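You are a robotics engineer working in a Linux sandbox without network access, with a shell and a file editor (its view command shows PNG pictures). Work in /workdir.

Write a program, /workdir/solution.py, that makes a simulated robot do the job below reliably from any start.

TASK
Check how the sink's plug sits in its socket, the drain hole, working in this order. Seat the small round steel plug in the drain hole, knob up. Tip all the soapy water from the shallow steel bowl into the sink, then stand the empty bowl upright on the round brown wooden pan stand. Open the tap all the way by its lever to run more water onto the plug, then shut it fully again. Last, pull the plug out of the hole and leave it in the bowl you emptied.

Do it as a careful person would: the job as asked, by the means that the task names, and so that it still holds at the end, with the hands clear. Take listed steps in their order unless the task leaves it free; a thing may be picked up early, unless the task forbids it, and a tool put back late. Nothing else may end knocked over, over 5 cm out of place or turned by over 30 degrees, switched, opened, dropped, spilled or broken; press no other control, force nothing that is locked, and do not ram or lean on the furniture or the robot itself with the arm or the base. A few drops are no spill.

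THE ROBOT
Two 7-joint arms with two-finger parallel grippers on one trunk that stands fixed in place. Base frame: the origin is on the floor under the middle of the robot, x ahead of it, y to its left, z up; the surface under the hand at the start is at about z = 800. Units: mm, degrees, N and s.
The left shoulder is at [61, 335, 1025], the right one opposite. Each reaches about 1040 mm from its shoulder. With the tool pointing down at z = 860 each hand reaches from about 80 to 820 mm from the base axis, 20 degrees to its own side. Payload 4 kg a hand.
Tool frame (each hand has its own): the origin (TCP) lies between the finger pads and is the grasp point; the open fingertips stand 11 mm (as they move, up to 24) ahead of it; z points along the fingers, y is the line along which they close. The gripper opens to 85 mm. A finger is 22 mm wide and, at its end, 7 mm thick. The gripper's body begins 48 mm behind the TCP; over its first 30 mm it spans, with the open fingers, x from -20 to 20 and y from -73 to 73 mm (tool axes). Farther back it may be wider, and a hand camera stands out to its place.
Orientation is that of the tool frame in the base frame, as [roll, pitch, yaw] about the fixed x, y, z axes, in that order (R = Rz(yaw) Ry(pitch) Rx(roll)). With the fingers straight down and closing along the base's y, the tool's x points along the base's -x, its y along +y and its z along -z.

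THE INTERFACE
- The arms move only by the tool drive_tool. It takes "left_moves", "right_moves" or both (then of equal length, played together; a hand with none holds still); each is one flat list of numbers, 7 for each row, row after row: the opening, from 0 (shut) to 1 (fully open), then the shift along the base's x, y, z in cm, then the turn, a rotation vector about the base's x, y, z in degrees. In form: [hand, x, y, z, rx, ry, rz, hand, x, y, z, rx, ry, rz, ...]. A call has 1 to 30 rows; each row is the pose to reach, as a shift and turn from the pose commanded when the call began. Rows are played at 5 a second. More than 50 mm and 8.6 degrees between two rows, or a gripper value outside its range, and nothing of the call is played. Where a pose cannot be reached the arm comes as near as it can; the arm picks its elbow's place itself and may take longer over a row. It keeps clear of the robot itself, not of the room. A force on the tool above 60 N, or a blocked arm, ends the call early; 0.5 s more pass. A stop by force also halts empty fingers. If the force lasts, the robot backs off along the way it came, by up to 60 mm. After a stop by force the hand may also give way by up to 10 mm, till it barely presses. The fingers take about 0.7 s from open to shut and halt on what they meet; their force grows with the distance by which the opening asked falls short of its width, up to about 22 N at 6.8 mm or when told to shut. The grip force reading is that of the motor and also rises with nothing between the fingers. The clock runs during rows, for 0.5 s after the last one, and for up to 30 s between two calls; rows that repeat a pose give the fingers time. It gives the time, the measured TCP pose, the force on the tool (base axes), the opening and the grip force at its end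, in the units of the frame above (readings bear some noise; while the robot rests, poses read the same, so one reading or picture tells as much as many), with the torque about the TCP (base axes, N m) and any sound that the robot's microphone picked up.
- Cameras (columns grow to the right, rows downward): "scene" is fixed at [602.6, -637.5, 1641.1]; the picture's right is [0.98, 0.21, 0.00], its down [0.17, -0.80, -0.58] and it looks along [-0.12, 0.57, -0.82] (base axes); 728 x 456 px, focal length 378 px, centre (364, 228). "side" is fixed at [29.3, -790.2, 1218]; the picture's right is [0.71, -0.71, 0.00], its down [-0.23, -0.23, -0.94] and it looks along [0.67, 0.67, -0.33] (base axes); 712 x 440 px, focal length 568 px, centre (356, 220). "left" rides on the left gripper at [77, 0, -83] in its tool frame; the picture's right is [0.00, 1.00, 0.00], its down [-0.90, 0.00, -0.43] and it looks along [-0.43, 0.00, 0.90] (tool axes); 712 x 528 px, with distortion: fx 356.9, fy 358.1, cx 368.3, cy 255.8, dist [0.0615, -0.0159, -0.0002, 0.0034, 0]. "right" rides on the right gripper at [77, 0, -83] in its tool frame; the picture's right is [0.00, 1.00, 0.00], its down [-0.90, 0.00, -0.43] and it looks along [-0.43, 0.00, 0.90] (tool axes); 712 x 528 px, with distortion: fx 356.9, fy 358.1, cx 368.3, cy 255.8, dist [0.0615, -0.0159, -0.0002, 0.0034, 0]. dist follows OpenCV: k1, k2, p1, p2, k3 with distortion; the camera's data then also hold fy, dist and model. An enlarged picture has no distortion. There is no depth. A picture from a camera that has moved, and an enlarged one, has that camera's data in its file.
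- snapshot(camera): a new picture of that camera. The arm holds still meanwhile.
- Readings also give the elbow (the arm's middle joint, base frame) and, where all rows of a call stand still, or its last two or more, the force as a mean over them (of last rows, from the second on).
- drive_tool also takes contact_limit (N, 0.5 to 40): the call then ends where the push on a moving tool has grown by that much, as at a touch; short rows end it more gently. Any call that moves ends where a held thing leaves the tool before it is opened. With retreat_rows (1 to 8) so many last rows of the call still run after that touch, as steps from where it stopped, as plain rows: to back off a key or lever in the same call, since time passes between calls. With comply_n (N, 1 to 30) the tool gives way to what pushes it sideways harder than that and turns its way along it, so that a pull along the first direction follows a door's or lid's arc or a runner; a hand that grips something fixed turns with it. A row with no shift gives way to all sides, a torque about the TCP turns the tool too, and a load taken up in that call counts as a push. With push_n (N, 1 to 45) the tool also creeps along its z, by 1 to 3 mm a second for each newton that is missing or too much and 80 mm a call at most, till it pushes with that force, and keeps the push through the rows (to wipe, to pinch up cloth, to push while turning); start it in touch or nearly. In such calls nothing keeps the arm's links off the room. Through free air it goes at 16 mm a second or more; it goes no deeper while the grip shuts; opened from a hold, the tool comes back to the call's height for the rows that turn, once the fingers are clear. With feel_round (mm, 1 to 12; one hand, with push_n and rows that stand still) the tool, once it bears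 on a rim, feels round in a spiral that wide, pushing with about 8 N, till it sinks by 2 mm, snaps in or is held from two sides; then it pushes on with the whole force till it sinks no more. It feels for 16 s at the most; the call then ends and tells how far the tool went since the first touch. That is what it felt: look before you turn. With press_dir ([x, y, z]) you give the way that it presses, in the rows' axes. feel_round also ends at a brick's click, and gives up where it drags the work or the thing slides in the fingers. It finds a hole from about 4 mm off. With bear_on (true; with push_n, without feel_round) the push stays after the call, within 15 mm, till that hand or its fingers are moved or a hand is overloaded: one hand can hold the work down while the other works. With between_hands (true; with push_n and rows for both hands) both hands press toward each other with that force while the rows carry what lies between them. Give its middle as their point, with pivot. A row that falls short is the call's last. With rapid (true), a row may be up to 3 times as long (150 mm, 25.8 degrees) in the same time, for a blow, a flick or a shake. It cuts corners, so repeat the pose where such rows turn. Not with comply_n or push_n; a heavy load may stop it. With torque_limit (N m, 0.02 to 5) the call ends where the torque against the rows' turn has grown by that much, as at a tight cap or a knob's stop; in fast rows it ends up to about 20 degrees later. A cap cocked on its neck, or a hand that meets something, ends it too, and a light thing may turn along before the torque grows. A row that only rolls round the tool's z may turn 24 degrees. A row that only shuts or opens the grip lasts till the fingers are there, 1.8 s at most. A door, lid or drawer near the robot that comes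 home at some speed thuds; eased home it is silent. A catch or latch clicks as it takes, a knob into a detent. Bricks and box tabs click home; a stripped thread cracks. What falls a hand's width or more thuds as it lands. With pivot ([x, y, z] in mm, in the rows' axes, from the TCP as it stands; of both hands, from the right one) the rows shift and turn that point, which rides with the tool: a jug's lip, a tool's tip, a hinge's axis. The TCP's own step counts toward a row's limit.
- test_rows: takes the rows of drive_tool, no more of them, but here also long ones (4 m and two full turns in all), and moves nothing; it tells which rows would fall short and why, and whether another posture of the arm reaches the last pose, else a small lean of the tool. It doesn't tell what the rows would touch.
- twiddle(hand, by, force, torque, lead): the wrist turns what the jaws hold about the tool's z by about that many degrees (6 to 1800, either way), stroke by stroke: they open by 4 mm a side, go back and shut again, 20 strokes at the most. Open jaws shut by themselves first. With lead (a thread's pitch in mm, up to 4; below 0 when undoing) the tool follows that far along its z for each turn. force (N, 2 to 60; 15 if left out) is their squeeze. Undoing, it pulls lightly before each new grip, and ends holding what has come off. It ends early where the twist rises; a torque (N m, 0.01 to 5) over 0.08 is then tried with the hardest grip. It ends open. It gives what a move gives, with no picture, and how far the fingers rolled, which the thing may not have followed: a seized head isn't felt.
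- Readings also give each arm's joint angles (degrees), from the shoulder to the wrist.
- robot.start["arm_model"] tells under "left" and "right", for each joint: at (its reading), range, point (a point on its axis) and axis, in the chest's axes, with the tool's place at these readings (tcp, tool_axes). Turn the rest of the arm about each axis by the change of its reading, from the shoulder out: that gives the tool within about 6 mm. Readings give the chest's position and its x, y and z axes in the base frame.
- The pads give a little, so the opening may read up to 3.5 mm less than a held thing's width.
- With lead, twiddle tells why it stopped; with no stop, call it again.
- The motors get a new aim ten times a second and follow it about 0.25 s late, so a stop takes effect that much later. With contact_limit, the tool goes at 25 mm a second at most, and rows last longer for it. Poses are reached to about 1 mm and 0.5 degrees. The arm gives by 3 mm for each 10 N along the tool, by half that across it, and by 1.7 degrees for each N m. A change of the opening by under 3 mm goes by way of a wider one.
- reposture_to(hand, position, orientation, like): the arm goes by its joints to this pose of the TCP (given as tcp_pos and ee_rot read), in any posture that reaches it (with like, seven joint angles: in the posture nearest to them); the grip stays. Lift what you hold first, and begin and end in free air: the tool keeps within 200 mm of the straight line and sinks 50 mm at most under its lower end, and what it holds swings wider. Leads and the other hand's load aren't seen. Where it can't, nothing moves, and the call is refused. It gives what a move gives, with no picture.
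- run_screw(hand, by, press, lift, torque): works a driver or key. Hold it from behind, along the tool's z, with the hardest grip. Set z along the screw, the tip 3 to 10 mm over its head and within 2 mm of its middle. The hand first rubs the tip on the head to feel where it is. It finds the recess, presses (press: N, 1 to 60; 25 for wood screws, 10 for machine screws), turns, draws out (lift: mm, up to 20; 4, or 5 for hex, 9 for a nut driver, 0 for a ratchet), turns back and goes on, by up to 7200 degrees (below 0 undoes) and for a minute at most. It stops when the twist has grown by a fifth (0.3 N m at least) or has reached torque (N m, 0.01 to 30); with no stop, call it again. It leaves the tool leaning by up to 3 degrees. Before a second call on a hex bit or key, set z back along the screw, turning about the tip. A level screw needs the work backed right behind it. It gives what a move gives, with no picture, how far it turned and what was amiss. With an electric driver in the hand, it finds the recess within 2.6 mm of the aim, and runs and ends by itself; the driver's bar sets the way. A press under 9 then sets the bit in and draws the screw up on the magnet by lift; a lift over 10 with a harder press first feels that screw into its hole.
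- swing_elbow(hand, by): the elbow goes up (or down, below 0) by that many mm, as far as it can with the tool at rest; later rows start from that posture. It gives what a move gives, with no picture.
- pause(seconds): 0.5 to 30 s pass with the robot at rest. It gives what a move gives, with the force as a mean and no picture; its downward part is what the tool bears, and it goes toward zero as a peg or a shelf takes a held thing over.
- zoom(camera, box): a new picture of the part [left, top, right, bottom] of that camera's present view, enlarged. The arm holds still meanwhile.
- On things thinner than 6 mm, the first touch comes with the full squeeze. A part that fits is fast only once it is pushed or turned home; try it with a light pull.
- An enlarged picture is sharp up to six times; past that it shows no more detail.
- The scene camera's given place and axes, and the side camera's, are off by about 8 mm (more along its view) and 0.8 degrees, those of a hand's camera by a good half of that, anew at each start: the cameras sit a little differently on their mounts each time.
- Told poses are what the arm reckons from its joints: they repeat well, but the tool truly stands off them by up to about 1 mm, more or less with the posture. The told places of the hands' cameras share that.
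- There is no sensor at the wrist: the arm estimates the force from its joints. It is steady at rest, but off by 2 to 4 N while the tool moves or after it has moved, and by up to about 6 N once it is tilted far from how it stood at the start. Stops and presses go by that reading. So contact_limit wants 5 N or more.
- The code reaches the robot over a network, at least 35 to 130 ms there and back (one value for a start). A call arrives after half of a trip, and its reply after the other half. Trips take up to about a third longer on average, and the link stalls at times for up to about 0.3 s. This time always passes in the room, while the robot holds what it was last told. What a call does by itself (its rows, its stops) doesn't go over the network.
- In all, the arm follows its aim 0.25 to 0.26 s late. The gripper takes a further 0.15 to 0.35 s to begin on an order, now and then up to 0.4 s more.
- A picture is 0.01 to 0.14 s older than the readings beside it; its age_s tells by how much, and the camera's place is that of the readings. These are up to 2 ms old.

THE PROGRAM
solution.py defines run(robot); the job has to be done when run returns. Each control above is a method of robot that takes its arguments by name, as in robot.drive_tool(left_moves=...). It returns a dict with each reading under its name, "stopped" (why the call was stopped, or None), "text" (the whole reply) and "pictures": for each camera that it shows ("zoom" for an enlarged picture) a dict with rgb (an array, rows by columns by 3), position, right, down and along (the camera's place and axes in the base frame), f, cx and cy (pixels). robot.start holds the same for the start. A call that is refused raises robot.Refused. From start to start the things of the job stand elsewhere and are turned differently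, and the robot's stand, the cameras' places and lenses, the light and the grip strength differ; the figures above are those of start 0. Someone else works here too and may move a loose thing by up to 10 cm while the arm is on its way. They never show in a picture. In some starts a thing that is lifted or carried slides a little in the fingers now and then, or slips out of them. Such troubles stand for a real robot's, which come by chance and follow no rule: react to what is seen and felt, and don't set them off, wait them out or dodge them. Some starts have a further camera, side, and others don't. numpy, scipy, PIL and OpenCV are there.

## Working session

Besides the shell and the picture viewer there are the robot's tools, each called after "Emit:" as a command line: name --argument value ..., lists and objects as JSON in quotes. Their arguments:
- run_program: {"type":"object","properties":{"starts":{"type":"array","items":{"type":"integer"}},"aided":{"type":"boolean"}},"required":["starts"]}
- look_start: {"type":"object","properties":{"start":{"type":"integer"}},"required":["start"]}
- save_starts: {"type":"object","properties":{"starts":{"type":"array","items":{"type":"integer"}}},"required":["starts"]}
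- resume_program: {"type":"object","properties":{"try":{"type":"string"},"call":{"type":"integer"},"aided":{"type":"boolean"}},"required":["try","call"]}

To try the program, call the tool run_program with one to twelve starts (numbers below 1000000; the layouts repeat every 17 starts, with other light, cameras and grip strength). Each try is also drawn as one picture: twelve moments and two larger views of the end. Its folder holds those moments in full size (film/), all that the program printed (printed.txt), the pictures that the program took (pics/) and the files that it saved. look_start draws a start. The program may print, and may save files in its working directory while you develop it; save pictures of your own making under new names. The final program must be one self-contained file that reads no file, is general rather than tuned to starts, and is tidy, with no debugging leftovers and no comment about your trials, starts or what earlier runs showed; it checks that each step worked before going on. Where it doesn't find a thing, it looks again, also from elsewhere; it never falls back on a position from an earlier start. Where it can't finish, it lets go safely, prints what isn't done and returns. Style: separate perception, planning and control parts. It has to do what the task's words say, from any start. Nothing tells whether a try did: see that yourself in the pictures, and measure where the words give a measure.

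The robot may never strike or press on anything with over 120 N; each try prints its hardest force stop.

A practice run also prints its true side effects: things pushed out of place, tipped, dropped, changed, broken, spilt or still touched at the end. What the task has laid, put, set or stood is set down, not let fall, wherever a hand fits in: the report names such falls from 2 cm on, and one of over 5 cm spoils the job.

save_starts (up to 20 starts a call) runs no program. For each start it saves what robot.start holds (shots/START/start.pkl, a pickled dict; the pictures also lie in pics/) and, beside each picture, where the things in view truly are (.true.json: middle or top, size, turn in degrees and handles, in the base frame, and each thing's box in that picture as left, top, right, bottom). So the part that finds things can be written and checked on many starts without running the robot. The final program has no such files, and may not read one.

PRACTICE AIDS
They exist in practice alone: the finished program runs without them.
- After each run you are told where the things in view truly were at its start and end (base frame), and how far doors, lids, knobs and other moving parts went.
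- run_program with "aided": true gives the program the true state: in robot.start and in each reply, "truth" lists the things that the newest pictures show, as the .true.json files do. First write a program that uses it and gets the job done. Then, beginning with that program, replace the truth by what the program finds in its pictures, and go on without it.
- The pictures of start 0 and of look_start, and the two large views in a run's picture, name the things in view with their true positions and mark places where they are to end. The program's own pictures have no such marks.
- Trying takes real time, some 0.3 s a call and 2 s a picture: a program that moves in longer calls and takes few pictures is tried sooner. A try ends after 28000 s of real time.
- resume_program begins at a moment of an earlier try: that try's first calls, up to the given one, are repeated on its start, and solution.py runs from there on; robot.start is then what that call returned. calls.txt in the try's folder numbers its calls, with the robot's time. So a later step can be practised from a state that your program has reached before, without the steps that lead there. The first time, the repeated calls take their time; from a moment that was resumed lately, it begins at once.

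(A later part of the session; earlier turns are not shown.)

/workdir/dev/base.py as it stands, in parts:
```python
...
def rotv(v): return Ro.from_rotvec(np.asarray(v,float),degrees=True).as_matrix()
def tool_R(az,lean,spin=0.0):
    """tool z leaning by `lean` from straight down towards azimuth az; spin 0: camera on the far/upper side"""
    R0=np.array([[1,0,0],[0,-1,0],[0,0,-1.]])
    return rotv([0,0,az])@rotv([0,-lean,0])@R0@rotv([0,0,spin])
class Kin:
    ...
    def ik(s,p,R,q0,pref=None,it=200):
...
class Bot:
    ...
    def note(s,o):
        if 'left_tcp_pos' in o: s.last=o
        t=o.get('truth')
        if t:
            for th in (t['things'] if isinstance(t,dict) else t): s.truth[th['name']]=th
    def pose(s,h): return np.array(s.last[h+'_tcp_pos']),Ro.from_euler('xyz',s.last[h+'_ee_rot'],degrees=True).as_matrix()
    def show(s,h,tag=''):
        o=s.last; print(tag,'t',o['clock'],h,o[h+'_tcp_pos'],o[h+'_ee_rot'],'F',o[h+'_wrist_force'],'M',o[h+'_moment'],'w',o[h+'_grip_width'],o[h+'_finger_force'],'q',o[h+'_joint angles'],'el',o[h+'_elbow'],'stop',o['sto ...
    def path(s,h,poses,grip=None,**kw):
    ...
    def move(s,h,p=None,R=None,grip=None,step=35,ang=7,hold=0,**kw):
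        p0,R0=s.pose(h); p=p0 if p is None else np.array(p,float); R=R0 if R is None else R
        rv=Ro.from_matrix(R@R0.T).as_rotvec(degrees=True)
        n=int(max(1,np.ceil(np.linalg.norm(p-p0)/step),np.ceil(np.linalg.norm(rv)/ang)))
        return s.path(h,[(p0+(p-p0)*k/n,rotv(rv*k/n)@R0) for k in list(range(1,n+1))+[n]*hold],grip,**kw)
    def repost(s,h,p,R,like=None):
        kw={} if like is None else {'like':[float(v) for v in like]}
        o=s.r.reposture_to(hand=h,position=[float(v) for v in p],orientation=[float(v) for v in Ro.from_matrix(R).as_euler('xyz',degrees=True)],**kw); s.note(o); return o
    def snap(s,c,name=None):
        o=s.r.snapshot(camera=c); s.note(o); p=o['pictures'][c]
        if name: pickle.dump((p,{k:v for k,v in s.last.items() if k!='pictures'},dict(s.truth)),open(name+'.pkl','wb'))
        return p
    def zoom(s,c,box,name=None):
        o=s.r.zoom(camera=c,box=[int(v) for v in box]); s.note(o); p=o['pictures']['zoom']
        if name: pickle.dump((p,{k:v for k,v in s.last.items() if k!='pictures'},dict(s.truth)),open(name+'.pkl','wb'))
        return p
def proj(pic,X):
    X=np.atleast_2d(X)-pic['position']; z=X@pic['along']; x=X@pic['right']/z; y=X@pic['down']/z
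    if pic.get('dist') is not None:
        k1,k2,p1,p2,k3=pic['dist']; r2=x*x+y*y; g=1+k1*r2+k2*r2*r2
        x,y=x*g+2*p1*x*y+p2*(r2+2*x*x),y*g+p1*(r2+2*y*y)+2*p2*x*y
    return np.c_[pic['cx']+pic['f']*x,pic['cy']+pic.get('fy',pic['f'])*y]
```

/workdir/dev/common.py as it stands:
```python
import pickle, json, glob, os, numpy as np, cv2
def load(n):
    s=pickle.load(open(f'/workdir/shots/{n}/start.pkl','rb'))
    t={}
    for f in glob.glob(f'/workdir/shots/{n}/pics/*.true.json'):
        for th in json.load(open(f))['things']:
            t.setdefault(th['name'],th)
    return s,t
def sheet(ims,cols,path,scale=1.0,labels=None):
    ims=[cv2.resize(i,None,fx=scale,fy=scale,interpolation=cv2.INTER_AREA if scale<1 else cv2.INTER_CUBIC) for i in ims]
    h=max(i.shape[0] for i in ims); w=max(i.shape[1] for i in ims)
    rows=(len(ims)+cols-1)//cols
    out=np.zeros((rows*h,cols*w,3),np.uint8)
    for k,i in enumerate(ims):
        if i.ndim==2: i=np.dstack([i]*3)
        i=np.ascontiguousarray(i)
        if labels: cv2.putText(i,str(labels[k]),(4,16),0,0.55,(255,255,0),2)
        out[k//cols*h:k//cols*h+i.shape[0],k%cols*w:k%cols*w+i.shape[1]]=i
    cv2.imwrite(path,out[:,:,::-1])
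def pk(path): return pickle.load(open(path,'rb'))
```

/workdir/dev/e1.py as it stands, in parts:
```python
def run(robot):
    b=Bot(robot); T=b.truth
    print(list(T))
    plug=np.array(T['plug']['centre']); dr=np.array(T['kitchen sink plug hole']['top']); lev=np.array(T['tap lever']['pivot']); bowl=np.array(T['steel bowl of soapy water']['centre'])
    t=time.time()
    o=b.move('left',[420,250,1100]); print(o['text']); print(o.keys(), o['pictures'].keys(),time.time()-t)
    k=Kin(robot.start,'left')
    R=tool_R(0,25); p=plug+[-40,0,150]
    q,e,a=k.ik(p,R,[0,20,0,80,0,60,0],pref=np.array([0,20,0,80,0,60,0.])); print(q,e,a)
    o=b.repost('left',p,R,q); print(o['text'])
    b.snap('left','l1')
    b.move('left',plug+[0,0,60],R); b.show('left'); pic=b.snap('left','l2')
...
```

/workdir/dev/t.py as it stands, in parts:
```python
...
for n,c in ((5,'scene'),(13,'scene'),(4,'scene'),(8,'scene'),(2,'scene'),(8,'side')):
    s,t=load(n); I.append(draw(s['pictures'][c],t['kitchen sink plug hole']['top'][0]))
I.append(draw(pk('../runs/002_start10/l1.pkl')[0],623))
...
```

View /workdir/view/a.png

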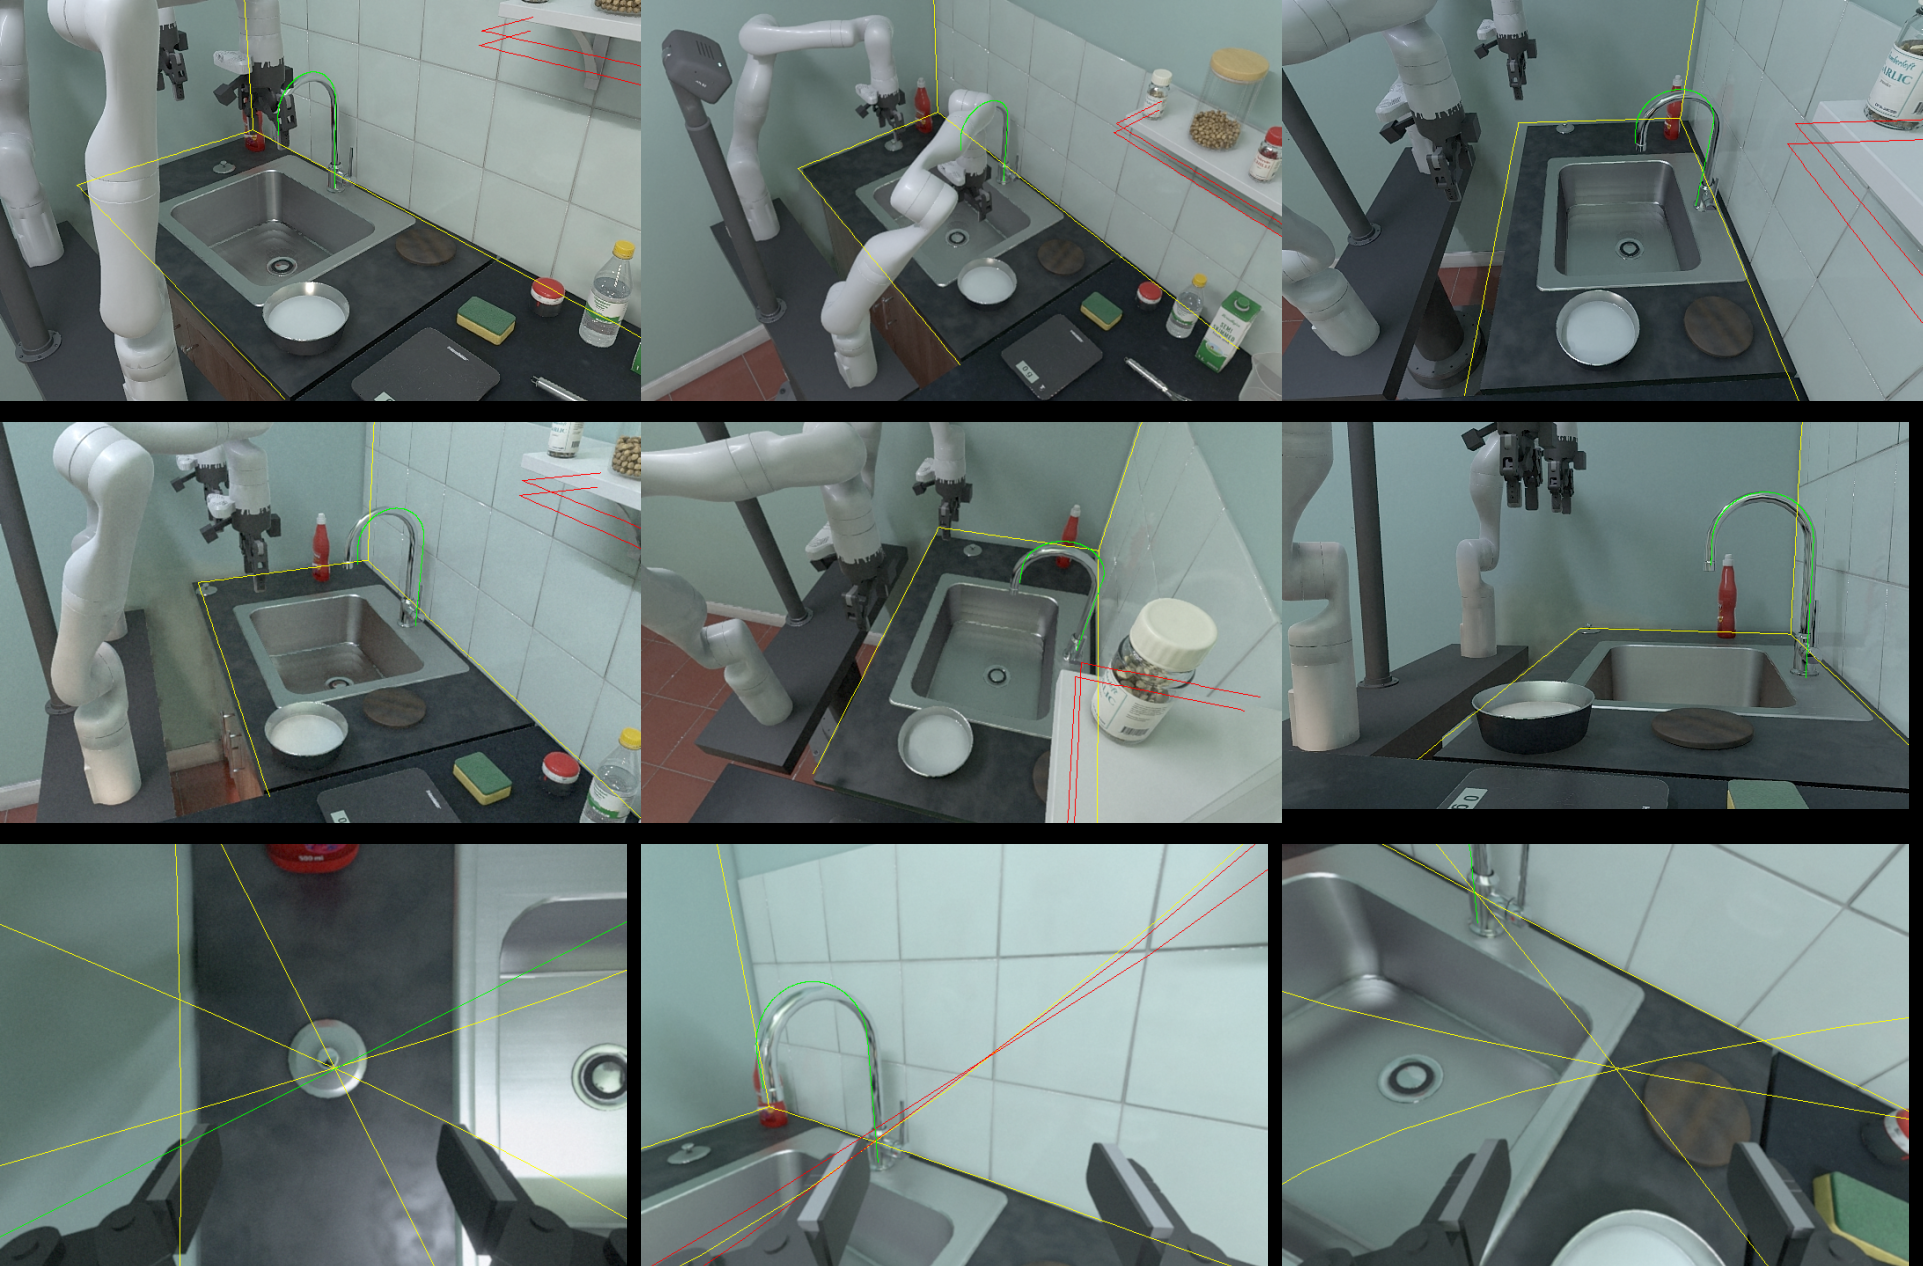

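```bash
cd /workdir
cat > dev/e3.py <<'EOF'
PREF=np.array([0,20,0,80,0,60,0.])
def go(b,h,p,R):
    k=Kin(b.r.start,h); q,e,a=k.ik(np.array(p,float),R,PREF,PREF); print('ik',q,e,a); b.repost(h,p,R,q); b.show(h)
def look(b,name,X,r=70):
    for c in ('scene','side'):
        u=proj(CAM[c],X)[0]; b.zoom(c,[max(0,u[0]-r*1.5),max(0,u[1]-r),u[0]+r*1.5,u[1]+r],name+'_'+c)
def run(robot):
    global CAM
    CAM=robot.start['pictures']
    b=Bot(robot); T=b.truth
    plug=np.array(T['plug']['handles'][0])+[0,0,.5]; dr=np.array(T['kitchen sink plug hole']['top']); lev=np.array(T['tap lever']['pivot']); bowl=np.array(T['steel bowl of soapy water']['centre'])
    go(b,'right',[450,-380,1050],tool_R(60,30))
    K=np.array([-4,0,16.])
    R=tool_R(10,32); h='left'
    go(b,h,plug-R@K+[0,0,120],R)
    b.move(h,plug-R@K+[0,0,30],R,grip=0.55,hold=1); b.snap(h,'p0')
    b.move(h,plug-R@K,R,step=10,hold=1); b.show(h)
    b.move(h,grip=0); b.show(h,'shut'); b.snap(h,'p1'); look(b,'p1',plug,25); print(T['plug'])
    b.move(h,plug-R@K+[0,0,40],R,step=10,hold=1); b.show(h); b.snap(h,'p2'); print(T['plug'])
    R=tool_R(-35,32); top=np.r_[dr[:2],plug[2]]-R@K
    b.move(h,top+[-70,50,40],R); b.show(h)
    b.move(h,top+[-50,35,-80],R); b.show(h)
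    b.move(h,top+[0,0,-140],R,hold=1); b.show(h);b.snap(h,'p3'); print(T['plug'])
    o=b.move(h,top+[0,0,-190],R,step=4,contact_limit=8); b.show(h);b.snap(h,'p4'); print(T['plug']); print(o['text'][:300]); look(b,'p4',dr,40)
    b.move(h,grip=0.55); b.show(h); b.snap(h,'p5'); print(T['plug'])
    b.move(h,top+[-30,20,-110],R,hold=1); b.snap(h,'p6'); print(T['plug']); look(b,'p6',dr,40)
    b.move(h,top+[-90,60,60],R); b.move(h,[480,330,1000],tool_R(-10,10)); b.show(h)
    h='right'; az=70
    R=tool_R(az,30); fw=rotv([0,0,az])@[1,0,0]; lf=rotv([0,0,az])@[0,1,0]
    R=rotv(-fw*8)@R
    print(R[:,2]@lf)
    g=np.r_[bowl[:2],845]+lf*79.5-fw*2
    b.move(h,g+[0,0,80],R,grip=0.4,hold=1); b.show(h); b.snap(h,'b0')
    b.move(h,g,R,step=10,hold=1); b.show(h); b.snap(h,'b1')
    b.move(h,grip=0); b.show(h,'shut'); b.snap(h,'b2'); look(b,'b2',bowl,90); print(T['steel bowl of soapy water'])
    b.move(h,g+[0,0,40],R,step=5,hold=3); b.show(h); b.snap(h,'b3'); look(b,'b3',bowl,90); print(T['steel bowl of soapy water'])
    robot.pause(seconds=3); b.snap(h,'b4'); print(T['steel bowl of soapy water'])
EOF
cat dev/base.py dev/e3.py > solution.py
```

```text
(no output)
```

Emit:
run_program --starts '[10]' --aided true

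```text
start 10: the program ran to its end; ended at 48 s after 41 calls; force stops 0; side effects: suds bowl is still touched; picture: runs/004_start10/film.png
truly, at the start (base frame, mm): plug middle [648.0, 378.0, 813.0], turned 135.0 degrees; kitchen sink plug hole top [623.0, 0.0, 630.0], turned -90.0 degrees; steel bowl of soapy water middle [467.0, -398.0, 829.0], turned 10.0 degrees; sink bowl middle [594.0, 0.0, 642.0], turned -90.0 degrees; wooden pan stand middle [706.0, -400.0, 807.0], turned -11.0 degrees; tap lever middle [828.0, -60.0, 872.0], turned to 0.0 degrees (shut 0.0, open 40.0); tap spout middle [750.0, 0.0, 1072.0], turned to 0.0 degrees (shut 0.0, open 60.0)
truly, at the end (base frame, mm): plug middle [624.0, 0.0, 643.0], turned 90.0 degrees; kitchen sink plug hole top [623.0, 0.0, 630.0], turned -90.0 degrees; steel bowl of soapy water middle [461.0, -398.0, 862.0], turned 9.0 degrees; sink bowl middle [594.0, 0.0, 642.0], turned -90.0 degrees; wooden pan stand middle [706.0, -400.0, 807.0], turned -11.0 degrees; tap lever middle [828.0, -60.0, 872.0], turned to 0.0 degrees (shut 0.0, open 40.0); kitchen scale middle [470.0, -630.0, 809.0], turned -90.0 degrees; kitchen scale tare button middle [384.0, -685.0, 819.0], slid to -0.0 (shut 0.0, open 2.0); washing-up liquid middle [829.0, 390.0, 912.0], turned -90.0 degrees; sponge middle [675.0, -610.0, 816.0]; tap spout middle [750.0, 0.0, 1072.0], turned to 0.0 degrees (shut 0.0, open 60.0)
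truly, parts that move: tap lever turns from 0 (shut) to 40 (open) degrees: 0 at the start, 0 to 0 on the way, 0 at the end; tap spout turns from 0 (shut) to 60 (open) degrees: 0 at the start, 0 to 0 on the way, 0 at the end; kitchen scale tare button slides from 0 (shut) to 2 (open) mm: -0 at the start, -0 to -0 on the way, -0 at the end
ies on the row's line, as far along as the tool got
{'name': 'plug', 'centre': [624.0, 0.0, 644.0], 'size': [68.0, 68.0, 27.0], 'yaw': 90.0, 'tilt': 0, 'foot_top_z': [630.0, 657.0], 'handles': [[624.0, 0.0, 653.0]]}
clock: 27.8
left_tcp_pos: [619.2, 3.2, 668.0]
left_ee_rot: [179.8, -32.2, -34.9]
left_wrist_force: [0.5, -1.1, 1.9]
left_moment: [0.3, 0.32, 0.21]
left_grip_width: 20.8
left_finger_force: 28.3
left_joint angles: [26.2, 62.0, -3.6, 97.0, 6.5, -11.0, 1.2]
left_elbow: [396.0, 171.0, 1223.0]
right_tcp_p
 t 29.3 left [619.3, 3.2, 668.0] [179.8, -32.2, -34.9] F [0.5, -1.4, 1.4] M [0.3, 0.2, 0.24] w 47.2 0.2 q [26.2, 62.0, -3.6, 97.0, 6.5, -10.9, 1.2] el [396.0, 171.0, 1223.0] stop None
{'name': 'plug', 'centre': [624.0, 0.0, 643.0], 'size': [68.0, 68.0, 27.0], 'yaw': 90.0, 'tilt': 0, 'foot_top_z': [630.0, 657.0], 'handles': [[624.0, 0.0, 652.0]]}
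{'name': 'plug', 'centre': [624.0, 0.0, 643.0], 'size': [68.0, 68.0, 27.0], 'yaw': 90.0, 'tilt': 0, 'foot_top_z': [630.0, 657.0], 'handles': [[624.0, 0.0, 652.0]]}
 t 35.5 left [481.1, 330.0, 1000.4] [179.7, -9.9, -9.8] F [-1.4, 0.0, 0.0] M [0.29, -0.18, 0.26] w 47.2 0.1 q [-8.1, 11.8, -7.5, 103.1, -0.7, 55.5, 11.0] el [143.0, 347.0, 1437.1] stop None
-0.12052744095487306
 t 37.1 right [390.5, -372.5, 925.1] [170.6, -29.6, 74.6] F [-0.6, 1.9, -0.6] M [-0.17, -0.16, -0.28] w 34.0 0.1 q [-39.1, 13.7, -3.6, 127.0, -41.8, 48.6, 138.5] el [133.9, -397.0, 1433.9] stop None
 t 39.8 right [392.6, -372.9, 844.9] [170.8, -29.6, 74.6] F [-0.1, 2.7, 1.2] M [-0.29, 0.2, -0.28] w 34.0 0.1 q [-42.0, 26.5, -8.0, 132.1, -53.7, 34.8, 155.4] el [194.9, -459.0, 1401.8] stop None
shut t 41.3 right [392.8, -373.2, 845.1] [170.4, -29.6, 74.7] F [1.1, 1.0, 2.3] M [-0.18, -0.03, -0.44] w 5.2 26.1 q [-42.3, 26.4, -8.2, 132.4, -54.3, 34.4, 156.0] el [194.1, -459.0, 1402.0] stop None
{'name': 'steel bowl of soapy water', 'centre': [465.0, -396.0, 829.0], 'size': [164.0, 164.0, 59.0], 'yaw': 11.0, 'tilt': 0, 'foot_top_z': [800.0, 859.0]}
 t 44.4 right [391.2, -372.3, 884.8] [171.4, -29.7, 74.3] F [-1.1, 2.9, -7.3] M [-0.01, 0.18, -0.35] w 5.2 26.5 q [-40.2, 19.9, -5.4, 129.6, -46.3, 42.1, 145.3] el [165.2, -425.9, 1421.1] stop None
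{'name': 'steel bowl of soapy water', 'centre': [461.0, -398.0, 862.0], 'size': [164.0, 164.0, 59.0], 'yaw': 9.0, 'tilt': 5, 'foot_top_z': [823.0, 901.0]}
{'name': 'steel bowl of soapy water', 'centre': [461.0, -398.0, 862.0], 'size': [164.0, 164.0, 59.0], 'yaw': 9.0, 'tilt': 5, 'foot_top_z': [823.0, 901.0]}
```

```bash
cd /workdir/dev; head -16 ../runs/004_start10/printed.txt | cut -c1-330; cat > v.py <<'EOF'
import sys
from common import *
d=glob.glob(f'/workdir/runs/{int(sys.argv[1]):03d}_*')[0]+'/'
cols=int(sys.argv[2]); w=int(sys.argv[3]); N=sys.argv[4:]
def f(n):
    i=cv2.imread(glob.glob(d+'pics/'+n+'*.png')[0])[:,:,::-1] if n[0].isdigit() else pk(d+n+'.pkl')[0]['rgb']
    return cv2.resize(i,(w,int(w*i.shape[0]/i.shape[1])),interpolation=cv2.INTER_AREA)
sheet([f(n) for n in N],cols,'/workdir/view/a.png',1,N)
EOF
python3 v.py 4 4 460 p1 p1_side p3 p4 p6 p6_scene b0 b2 b2_side b3 b3_side b3_scene
```

```text
ik [-30.33   9.97   0.4  102.76 -32.04  70.82 102.45] 3.8356191152344796e-09 6.546569389090149e-10
 t 4.1 right [449.9, -380.2, 1050.2] [179.8, -29.9, 60.2] F [0.5, 3.5, -1.9] M [-0.27, -0.04, -0.21] w 85.2 0.0 q [-32.4, 9.9, -2.1, 102.7, -31.5, 70.5, 102.1] el [117.9, -373.0, 1438.9] stop None
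ik [  2.72  23.83   7.47 103.25   1.53  21.29  -8.02] 1.6325799186843258e-08 2.514341675267627e-09
 t 12.4 left [643.0, 377.3, 958.0] [180.0, -31.9, 9.9] F [0.0, 0.0, 0.8] M [0.46, 0.13, 0.0] w 85.2 0.1 q [2.8, 23.8, 7.7, 103.2, 0.8, 21.4, -7.1] el [231.0, 326.9, 1409.0] stop None
 t 15.6 left [642.8, 376.6, 837.9] [179.9, -32.2, 10.3] F [-2.2, -0.5, 0.0] M [0.16, -0.19, 0.21] w 47.2 0.0 q [2.4, 36.3, 7.2, 110.9, -0.3, 1.0, -7.8] el [310.0, 325.0, 1362.9] stop None
shut t 17.5 left [642.7, 376.6, 837.9] [179.9, -32.2, 10.3] F [-1.0, -0.4, -0.4] M [0.25, -0.11, 0.3] w 20.8 27.5 q [2.4, 36.3, 7.2, 110.9, -0.3, 1.0, -7.8] el [310.0, 325.0, 1362.9] stop None
{'name': 'plug', 'centre': [648.0, 378.0, 813.0], 'size': [68.0, 68.0, 27.0], 'yaw': 135.0, 'tilt': 0, 'foot_top_z': [800.0, 827.0], 'handles': [[648.0, 378.0, 822.0]]}
 t 19.6 left [643.8, 377.5, 878.7] [179.9, -32.2, 10.3] F [0.7, -0.6, -2.8] M [0.45, -0.01, 0.05] w 20.8 27.8 q [2.6, 31.7, 7.6, 108.9, -0.1, 7.6, -7.5] el [282.0, 324.7, 1382.0] stop None
{'name': 'plug', 'centre': [649.0, 379.0, 854.0], 'size': [68.0, 68.0, 27.0], 'yaw': 135.0, 'tilt': 0, 'foot_top_z': [841.0, 868.0], 'handles': [[649.0, 379.0, 863.0]]}
 t 22.3 left [548.7, 52.4, 878.1] [-180.0, -31.6, -35.5] F [0.3, -0.7, -0.3] M [0.25, 0.16, 0.19] w 20.8 27.8 q [19.7, 30.3, -10.3, 112.3, 7.1, 6.5, 1.5] el [261.0, 264.0, 1388.9] stop None
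 t 23.7 left [568.2, 37.7, 758.4] [-179.7, -32.1, -35.2] F [-0.5, 0.1, 0.8] M [0.32, -0.06, 0.35] w 20.8 28.1 q [25.2, 47.0, -3.9, 111.4, 6.7, -10.2, 1.1] el [339.9, 204.0, 1312.0] stop None
 t 25.1 left [619.1, 3.3, 698.2] [179.8, -32.1, -34.9] F [-1.2, 0.8, -1.2] M [-0.01, -0.25, 0.28] w 20.8 27.6 q [25.8, 58.2, -4.1, 98.1, 6.6, -8.1, 1.1] el [384.0, 179.0, 1246.9] stop None
{'name': 'plug', 'centre': [624.0, 0.0, 674.0], 'size': [68.0, 68.0, 27.0], 'yaw': 90.0, 'tilt': 0, 'foot_top_z': [660.0, 687.0], 'handles': [[624.0, 0.0, 683.0]]}
STOP stopped in row 10 (left hand): the force on the tool changed by as much as was asked; the commanded pose now lies on the row's line, as far along as the tool got
 t 27.8 left [619.2, 3.2, 668.0] [179.8, -32.2, -34.9] F [0.5, -1.1, 1.9] M [0.3, 0.32, 0.21] w 20.8 28.3 q [26.2, 62.0, -3.6, 97.0, 6.5, -11.0, 1.2] el [396.0, 171.0, 1223.0] stop stopped in row 10 (left hand): the force on the tool changed by as much as was asked; the commanded pose now lies on the row's line, as far along as 
{'name': 'plug', 'centre': [624.0, 0.0, 644.0], 'size': [68.0, 68.0, 27.0], 'yaw': 90.0, 'tilt': 0, 'foot_top_z': [630.0, 657.0], 'handles': [[624.0, 0.0, 653.0]]}
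```

View /workdir/view/a.png

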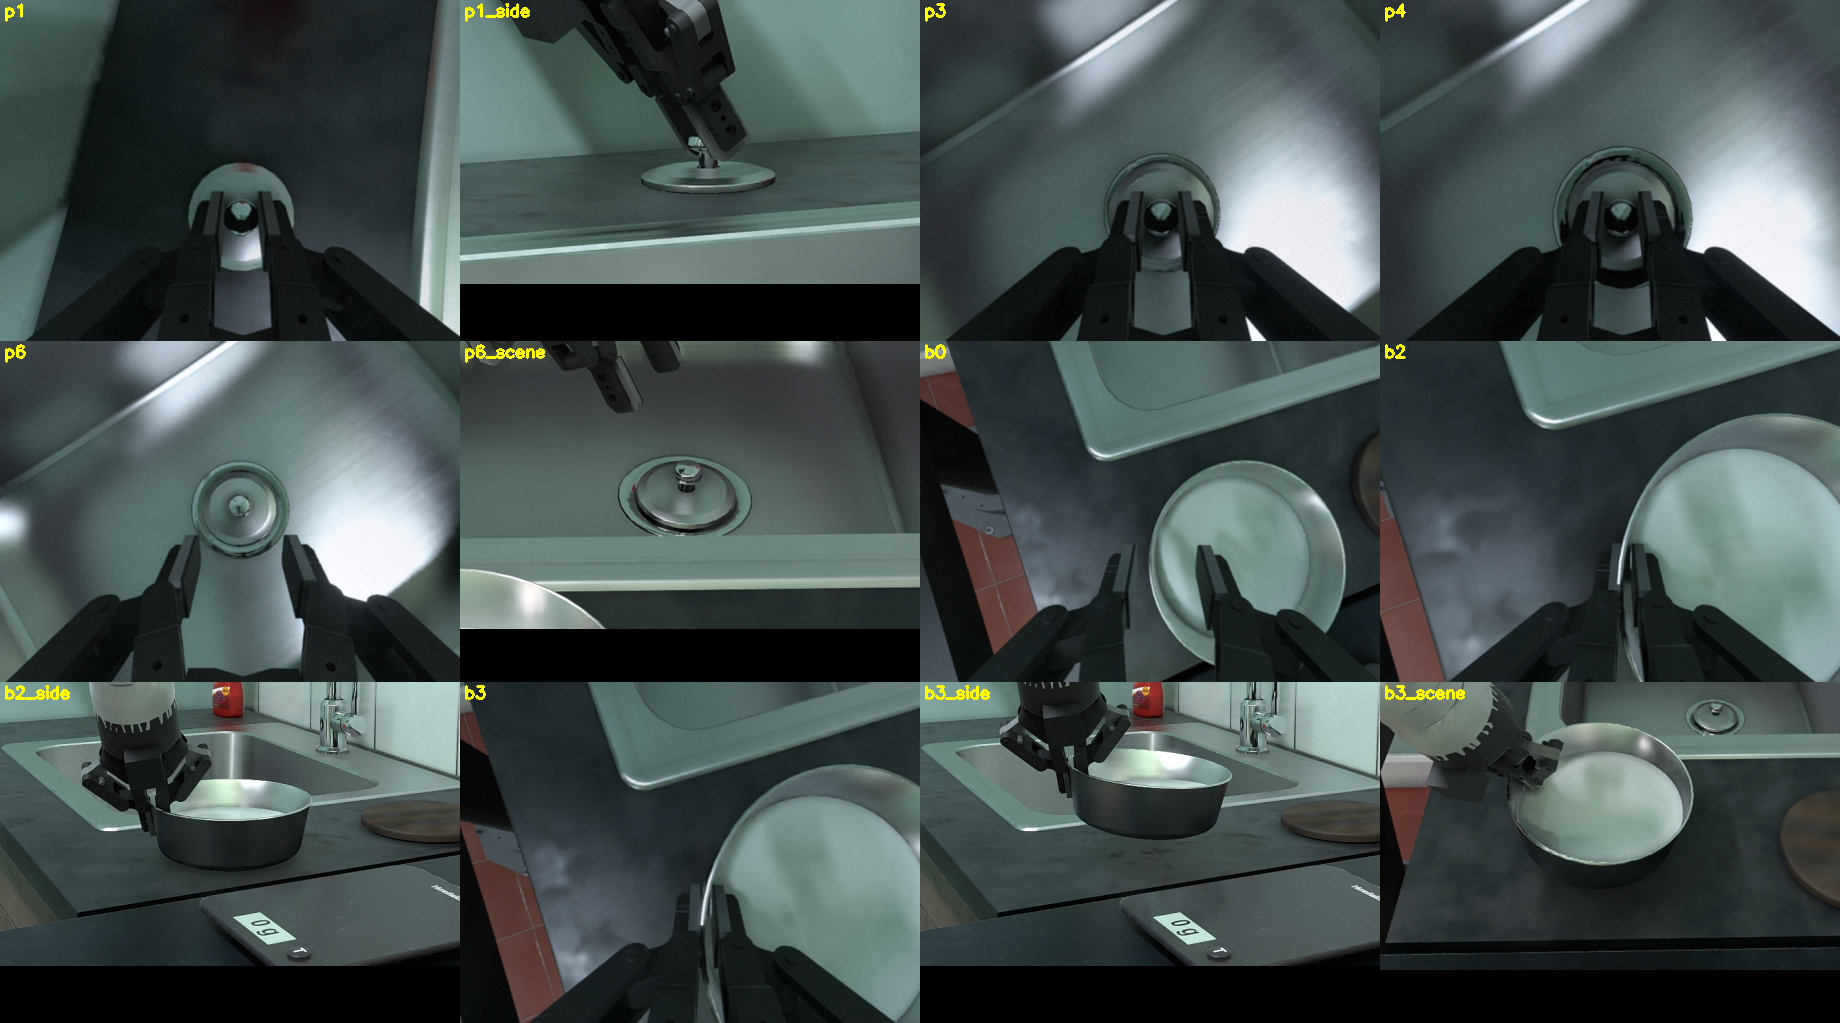

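```bash
cd /workdir; python3 - <<'EOF'
import pickle
s=pickle.load(open('shots/10/start.pkl','rb'))
import numpy as np
d={k:s[k] for k in ('arm_model','chest axes','chest position')}
cam={c:{k:(v.tolist() if hasattr(v,'tolist') else v) for k,v in s['pictures'][c].items() if k!='rgb'} for c in('scene','side')}
open('dev/s10.py','w').write(f'S0={d!r}\nCAM={cam!r}\nCAM={{c:{{k:(np.array(v) if isinstance(v,list) else v) for k,v in p.items()}} for c,p in CAM.items()}}\n')
EOF
tail -4 runs/004_start10/calls.txt
cat > dev/e4.py <<'EOF'
PREF=np.array([0,20,0,80,0,60,0.])
def look(b,name,X,r=70,cams=('scene','side')):
    for c in cams:
        u=proj(CAM[c],X)[0]; b.zoom(c,[max(0,u[0]-r*1.5),max(0,u[1]-r),min(710,u[0]+r*1.5),min(438,u[1]+r)],name+'_'+c)
def run(robot):
    b=Bot(robot); T=b.truth; h='right'; b.grip[h]=0; B='steel bowl of soapy water'
    dr=np.array([623,0,630.]); lev=np.array([828,-46,852.]); stand=np.array([706,-400,813.])
    def held(c,az,tilt=0,flare=8):
        Z=rotv([0,0,az]); M=Z@rotv([0,tilt,0]); return np.array(c,float)+M@[-2,79.5,-14], M@rotv([-flare,0,0])@tool_R(0,30)
    p,R=held([467,-398,910],70,0,4); b.move(h,p,R,step=10,ang=2,hold=1); b.snap(h,'c0'); print(T[B])
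    P=[held(np.array([467,-398,910])+(np.array([530,-50,910])-[467,-398,910])*s,70+35*s,0,4) for s in (1-np.cos(np.linspace(0,np.pi,26)[1:]))/2]
    b.path(h,P); b.show(h); b.snap(h,'c1'); print(T[B])
    for a0,a1 in ((0,20),(20,35),(35,50),(50,70),(70,90),(90,105)):
        b.path(h,[held([530,-50,910-a*0.6],105,a,4) for a in np.linspace(a0,a1,8)[1:]]); b.show(h); b.snap(h,f't{a1}'); look(b,f't{a1}',[560,0,780],110,('scene',)); print(T[B])
    o=robot.pause(seconds=3); b.note(o); b.snap(h,'t106'); look(b,f't106',[560,0,780],110)
    b.path(h,[held([530,-50,910-a*0.6],105,a,8) for a in np.linspace(105,0,20)[1:]]); b.show(h); b.snap(h,'c2'); print(T[B])
    c=stand+[0,0,59+30]
    b.path(h,[held(np.array([530,-50,910])+(c-[530,-50,910])*s,105-85*s,0,8) for s in (1-np.cos(np.linspace(0,np.pi,26)[1:]))/2]); b.show(h); b.snap(h,'c3'); print(T[B])
    b.move(h,*held(c-[0,0,45],20),step=4,contact_limit=6); b.show(h); b.snap(h,'c4'); print(T[B])
    b.move(h,grip=0.4); b.show(h); print(T[B])
    b.move(h,b.pose(h)[0]+[0,0,80],step=15); b.snap(h,'c5'); print(T[B])
EOF
cat dev/base.py dev/s10.py dev/e4.py > solution.py
```

```text
38 44.6 s zoom
39 44.7 s zoom
40 48.3 s pause
41 48.4 s snapshot
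```

Emit:
resume_program --try "004_start10" --call 41 --aided true

```text
start 10: the program ran to its end; ended at 89 s after 35 calls; force stops 0; side effects: none; picture: runs/005_start10/film.png
truly, at the start (base frame, mm): plug middle [648.0, 378.0, 813.0], turned 135.0 degrees; kitchen sink plug hole top [623.0, 0.0, 630.0], turned -90.0 degrees; steel bowl of soapy water middle [467.0, -398.0, 829.0], turned 10.0 degrees; sink bowl middle [594.0, 0.0, 642.0], turned -90.0 degrees; wooden pan stand middle [706.0, -400.0, 807.0], turned -11.0 degrees; tap lever middle [828.0, -60.0, 872.0], turned to 0.0 degrees (shut 0.0, open 40.0); tap spout middle [750.0, 0.0, 1072.0], turned to 0.0 degrees (shut 0.0, open 60.0)
truly, at the end (base frame, mm): plug middle [624.0, 0.0, 643.0], turned 90.0 degrees; kitchen sink plug hole top [623.0, 0.0, 630.0], turned -90.0 degrees; steel bowl of soapy water middle [705.0, -397.0, 842.0], turned -38.0 degrees; sink bowl middle [594.0, 0.0, 642.0], turned -90.0 degrees; wooden pan stand middle [706.0, -400.0, 806.0], turned -11.0 degrees; tap lever middle [828.0, -60.0, 872.0], turned to 0.0 degrees (shut 0.0, open 40.0); sponge middle [675.0, -610.0, 816.0]; tap spout middle [750.0, 0.0, 1072.0], turned to 0.0 degrees (shut 0.0, open 60.0); washing-up liquid middle [829.0, 390.0, 912.0], turned -90.0 degrees; dial middle [810.0, -660.0, 848.0], turned to 0.0 degrees (shut 0.0, open 355.0); kitchen timer middle [810.0, -660.0, 817.0], turned -90.0 degrees; kitchen scale middle [470.0, -630.0, 809.0], turned -90.0 degrees
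truly, parts that move: tap lever turns from 0 (shut) to 40 (open) degrees: 0 at the start, 0 to 0 on the way, 0 at the end; tap spout turns from 0 (shut) to 60 (open) degrees: 0 at the start, 0 to 0 on the way, 0 at the end; kitchen scale tare button slides from 0 (shut) to 2 (open) mm: -0 at the start, -0 to -0 on the way, -0 at the end; dial turns from 0 (shut) to 355 (open) degrees: 0 at the start, 0 to 0 on the way, 0 at the end
[0.03, -0.26, 0.3] w 5.2 25.6 q [69.7, 61.5, 23.4, 75.2, 26.7, 84.1, 45.4] el [193.9, 16.0, 1223.2] stop None
{'name': 'steel bowl of soapy water', 'centre': [534.0, -90.0, 853.0], 'size': [164.0, 164.0, 59.0], 'yaw': 9.0, 'tilt': 89, 'foot_top_z': [739.0, 967.0]}
 t 68.8 right [457.2, -81.3, 860.1] [-176.9, 71.5, 112.0] F [-4.6, 1.2, 15.5] M [1.91, 0.66, 0.13] w 5.2 24.8 q [72.5, 69.6, 26.4, 69.0, 29.2, 92.1, 46.0] el [185.0, 45.1, 1169.0] stop None
{'name': 'steel bowl of soapy water', 'centre': [535.0, -86.0, 861.0], 'size': [164.0, 164.0, 59.0], 'yaw': 3.0, 'tilt': 101, 'foot_top_z': [745.0, 977.0]}
 t 77.4 right [453.0, -74.6, 888.7] [171.3, -25.8, 109.3] F [1.7, 2.2, -1.1] M [-0.32, 0.31, -0.05] w 4.8 25.0 q [1.4, 29.9, -20.6, 109.1, -26.7, 36.6, 109.4] el [268.0, -330.9, 1391.0] stop None
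{'name': 'steel bowl of soapy water', 'centre': [525.0, -54.0, 869.0], 'size': [164.0, 164.0, 59.0], 'yaw': 45.0, 'tilt': 4, 'foot_top_z': [833.0, 904.0]}
 t 83.1 right [676.7, -325.9, 887.0] [171.0, -29.8, 24.4] F [-3.5, 3.9, -1.8] M [-0.27, -0.6, -0.44] w 4.8 25.0 q [7.8, 34.3, 14.5, 101.2, -42.4, 18.9, 61.4] el [297.0, -302.8, 1371.9] stop None
{'name': 'steel bowl of soapy water', 'centre': [704.0, -396.0, 867.0], 'size': [164.0, 164.0, 59.0], 'yaw': -40.0, 'tilt': 3, 'foot_top_z': [832.0, 903.0]}
STOP stopped in row 10 (right hand): the force on the tool changed by as much as was asked; the commanded pose now lies on the row's line, as far along as the tool got
 t 85.8 right [676.7, -326.3, 860.1] [170.5, -29.6, 24.5] F [-2.3, 2.1, 0.2] M [-0.4, -0.11, -0.29] w 4.8 25.5 q [5.0, 36.8, 10.0, 102.5, -44.1, 13.9, 63.9] el [311.9, -313.1, 1361.0] stop stopped in row 10 (right hand): the force on the tool changed by as much as was asked; the commanded pose now lies on the row's line, as far along as the tool got
{'name': 'steel bowl of soapy water', 'centre': [705.0, -397.0, 843.0], 'size': [164.0, 164.0, 59.0], 'yaw': -39.0, 'tilt': 1, 'foot_top_z': [813.0, 874.0]}
 t 87.1 right [676.8, -326.3, 860.1] [170.5, -29.7, 24.5] F [-2.8, 2.7, 0.8] M [-0.29, -0.36, -0.23] w 34.0 0.0 q [5.0, 36.8, 10.0, 102.5, -44.1, 13.9, 64.0] el [311.9, -313.1, 1361.0] stop None
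{'name': 'steel bowl of soapy water', 'centre': [705.0, -397.0, 842.0], 'size': [164.0, 164.0, 59.0], 'yaw': -38.0, 'tilt': 0, 'foot_top_z': [813.0, 872.0]}
{'name': 'steel bowl of soapy water', 'centre': [705.0, -397.0, 842.0], 'size': [164.0, 164.0, 59.0], 'yaw': -38.0, 'tilt': 0, 'foot_top_z': [813.0, 872.0]}
```

```bash
cd /workdir/dev; head -16 ../runs/005_start10/printed.txt | sed "s/'name': 'steel bowl of soapy water', //; s/'size.*59.0\], //"| cut -c1-230; python3 v.py 5 4 460 c1 t20 t35 t35_scene t50 t50_scene t70 t70_scene t90 t106_scene c3 c5
```

```text
{'centre': [460.0, -398.0, 869.0], 'yaw': 9.0, 'tilt': 8, 'foot_top_z': [824.0, 914.0]}
 t 55.3 right [453.6, -72.6, 896.3] [175.6, -30.1, 107.5] F [-0.1, 0.3, -6.3] M [-0.1, 0.31, -0.13] w 5.2 26.3 q [2.5, 31.3, -16.0, 105.4, -31.9, 44.8, 113.3] el [276.9, -326.1, 1384.9] stop None
{'centre': [524.0, -54.0, 868.0], 'yaw': 44.0, 'tilt': 9, 'foot_top_z': [822.0, 915.0]}
 t 57.6 right [454.7, -77.0, 885.2] [176.2, -9.7, 107.1] F [0.6, 0.6, -6.1] M [-0.29, 0.53, -0.19] w 4.8 26.0 q [25.0, 28.4, -2.3, 102.5, -11.2, 44.2, 87.5] el [243.0, -250.0, 1395.0] stop None
{'centre': [528.0, -67.0, 860.0], 'yaw': 41.0, 'tilt': 21, 'foot_top_z': [791.0, 929.0]}
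 t 59.9 right [456.4, -80.3, 879.4] [176.3, 4.7, 106.7] F [-0.5, 1.6, -4.0] M [-0.32, 0.2, -0.15] w 5.2 26.1 q [40.3, 30.6, 6.7, 98.9, 3.0, 48.6, 70.3] el [227.1, -195.2, 1387.1] stop None
{'centre': [531.0, -73.0, 857.0], 'yaw': 38.0, 'tilt': 35, 'foot_top_z': [768.0, 947.0]}
 t 62.1 right [456.6, -81.5, 873.1] [176.9, 20.3, 106.9] F [-3.0, 1.9, -2.1] M [-0.28, -0.19, 0.02] w 5.2 26.0 q [54.0, 36.7, 14.8, 93.6, 13.1, 57.0, 58.1] el [212.9, -129.1, 1360.8] stop None
{'centre': [532.0, -79.0, 855.0], 'yaw': 32.0, 'tilt': 50, 'foot_top_z': [749.0, 961.0]}
 t 64.4 right [456.1, -83.1, 864.4] [178.4, 40.0, 107.7] F [-2.7, 2.7, -1.8] M [-0.23, -0.24, -0.08] w 5.2 25.8 q [64.2, 48.1, 19.8, 85.1, 21.4, 70.2, 49.1] el [202.1, -49.1, 1303.9] stop None
{'centre': [533.0, -85.0, 852.0], 'yaw': 22.0, 'tilt': 69, 'foot_top_z': [735.0, 969.0]}
 t 66.5 right [457.1, -84.6, 857.7] [-179.4, 59.7, 109.2] F [-4.5, 0.9, -1.0] M [0.03, -0.26, 0.3] w 5.2 25.6 q [69.7, 61.5, 23.4, 75.2, 26.7, 84.1, 45.4] el [193.9, 16.0, 1223.2] stop None
{'centre': [534.0, -90.0, 853.0], 'yaw': 9.0, 'tilt': 89, 'foot_top_z': [739.0, 967.0]}
 t 68.8 right [457.2, -81.3, 860.1] [-176.9, 71.5, 112.0] F [-4.6, 1.2, 15.5] M [1.91, 0.66, 0.13] w 5.2 24.8 q [72.5, 69.6, 26.4, 69.0, 29.2, 92.1, 46.0] el [185.0, 45.1, 1169.0] stop None
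{'centre': [535.0, -86.0, 861.0], 'yaw': 3.0, 'tilt': 101, 'foot_top_z': [745.0, 977.0]}
 t 77.4 right [453.0, -74.6, 888.7] [171.3, -25.8, 109.3] F [1.7, 2.2, -1.1] M [-0.32, 0.31, -0.05] w 4.8 25.0 q [1.4, 29.9, -20.6, 109.1, -26.7, 36.6, 109.4] el [268.0, -330.9, 1391.0] stop None
```

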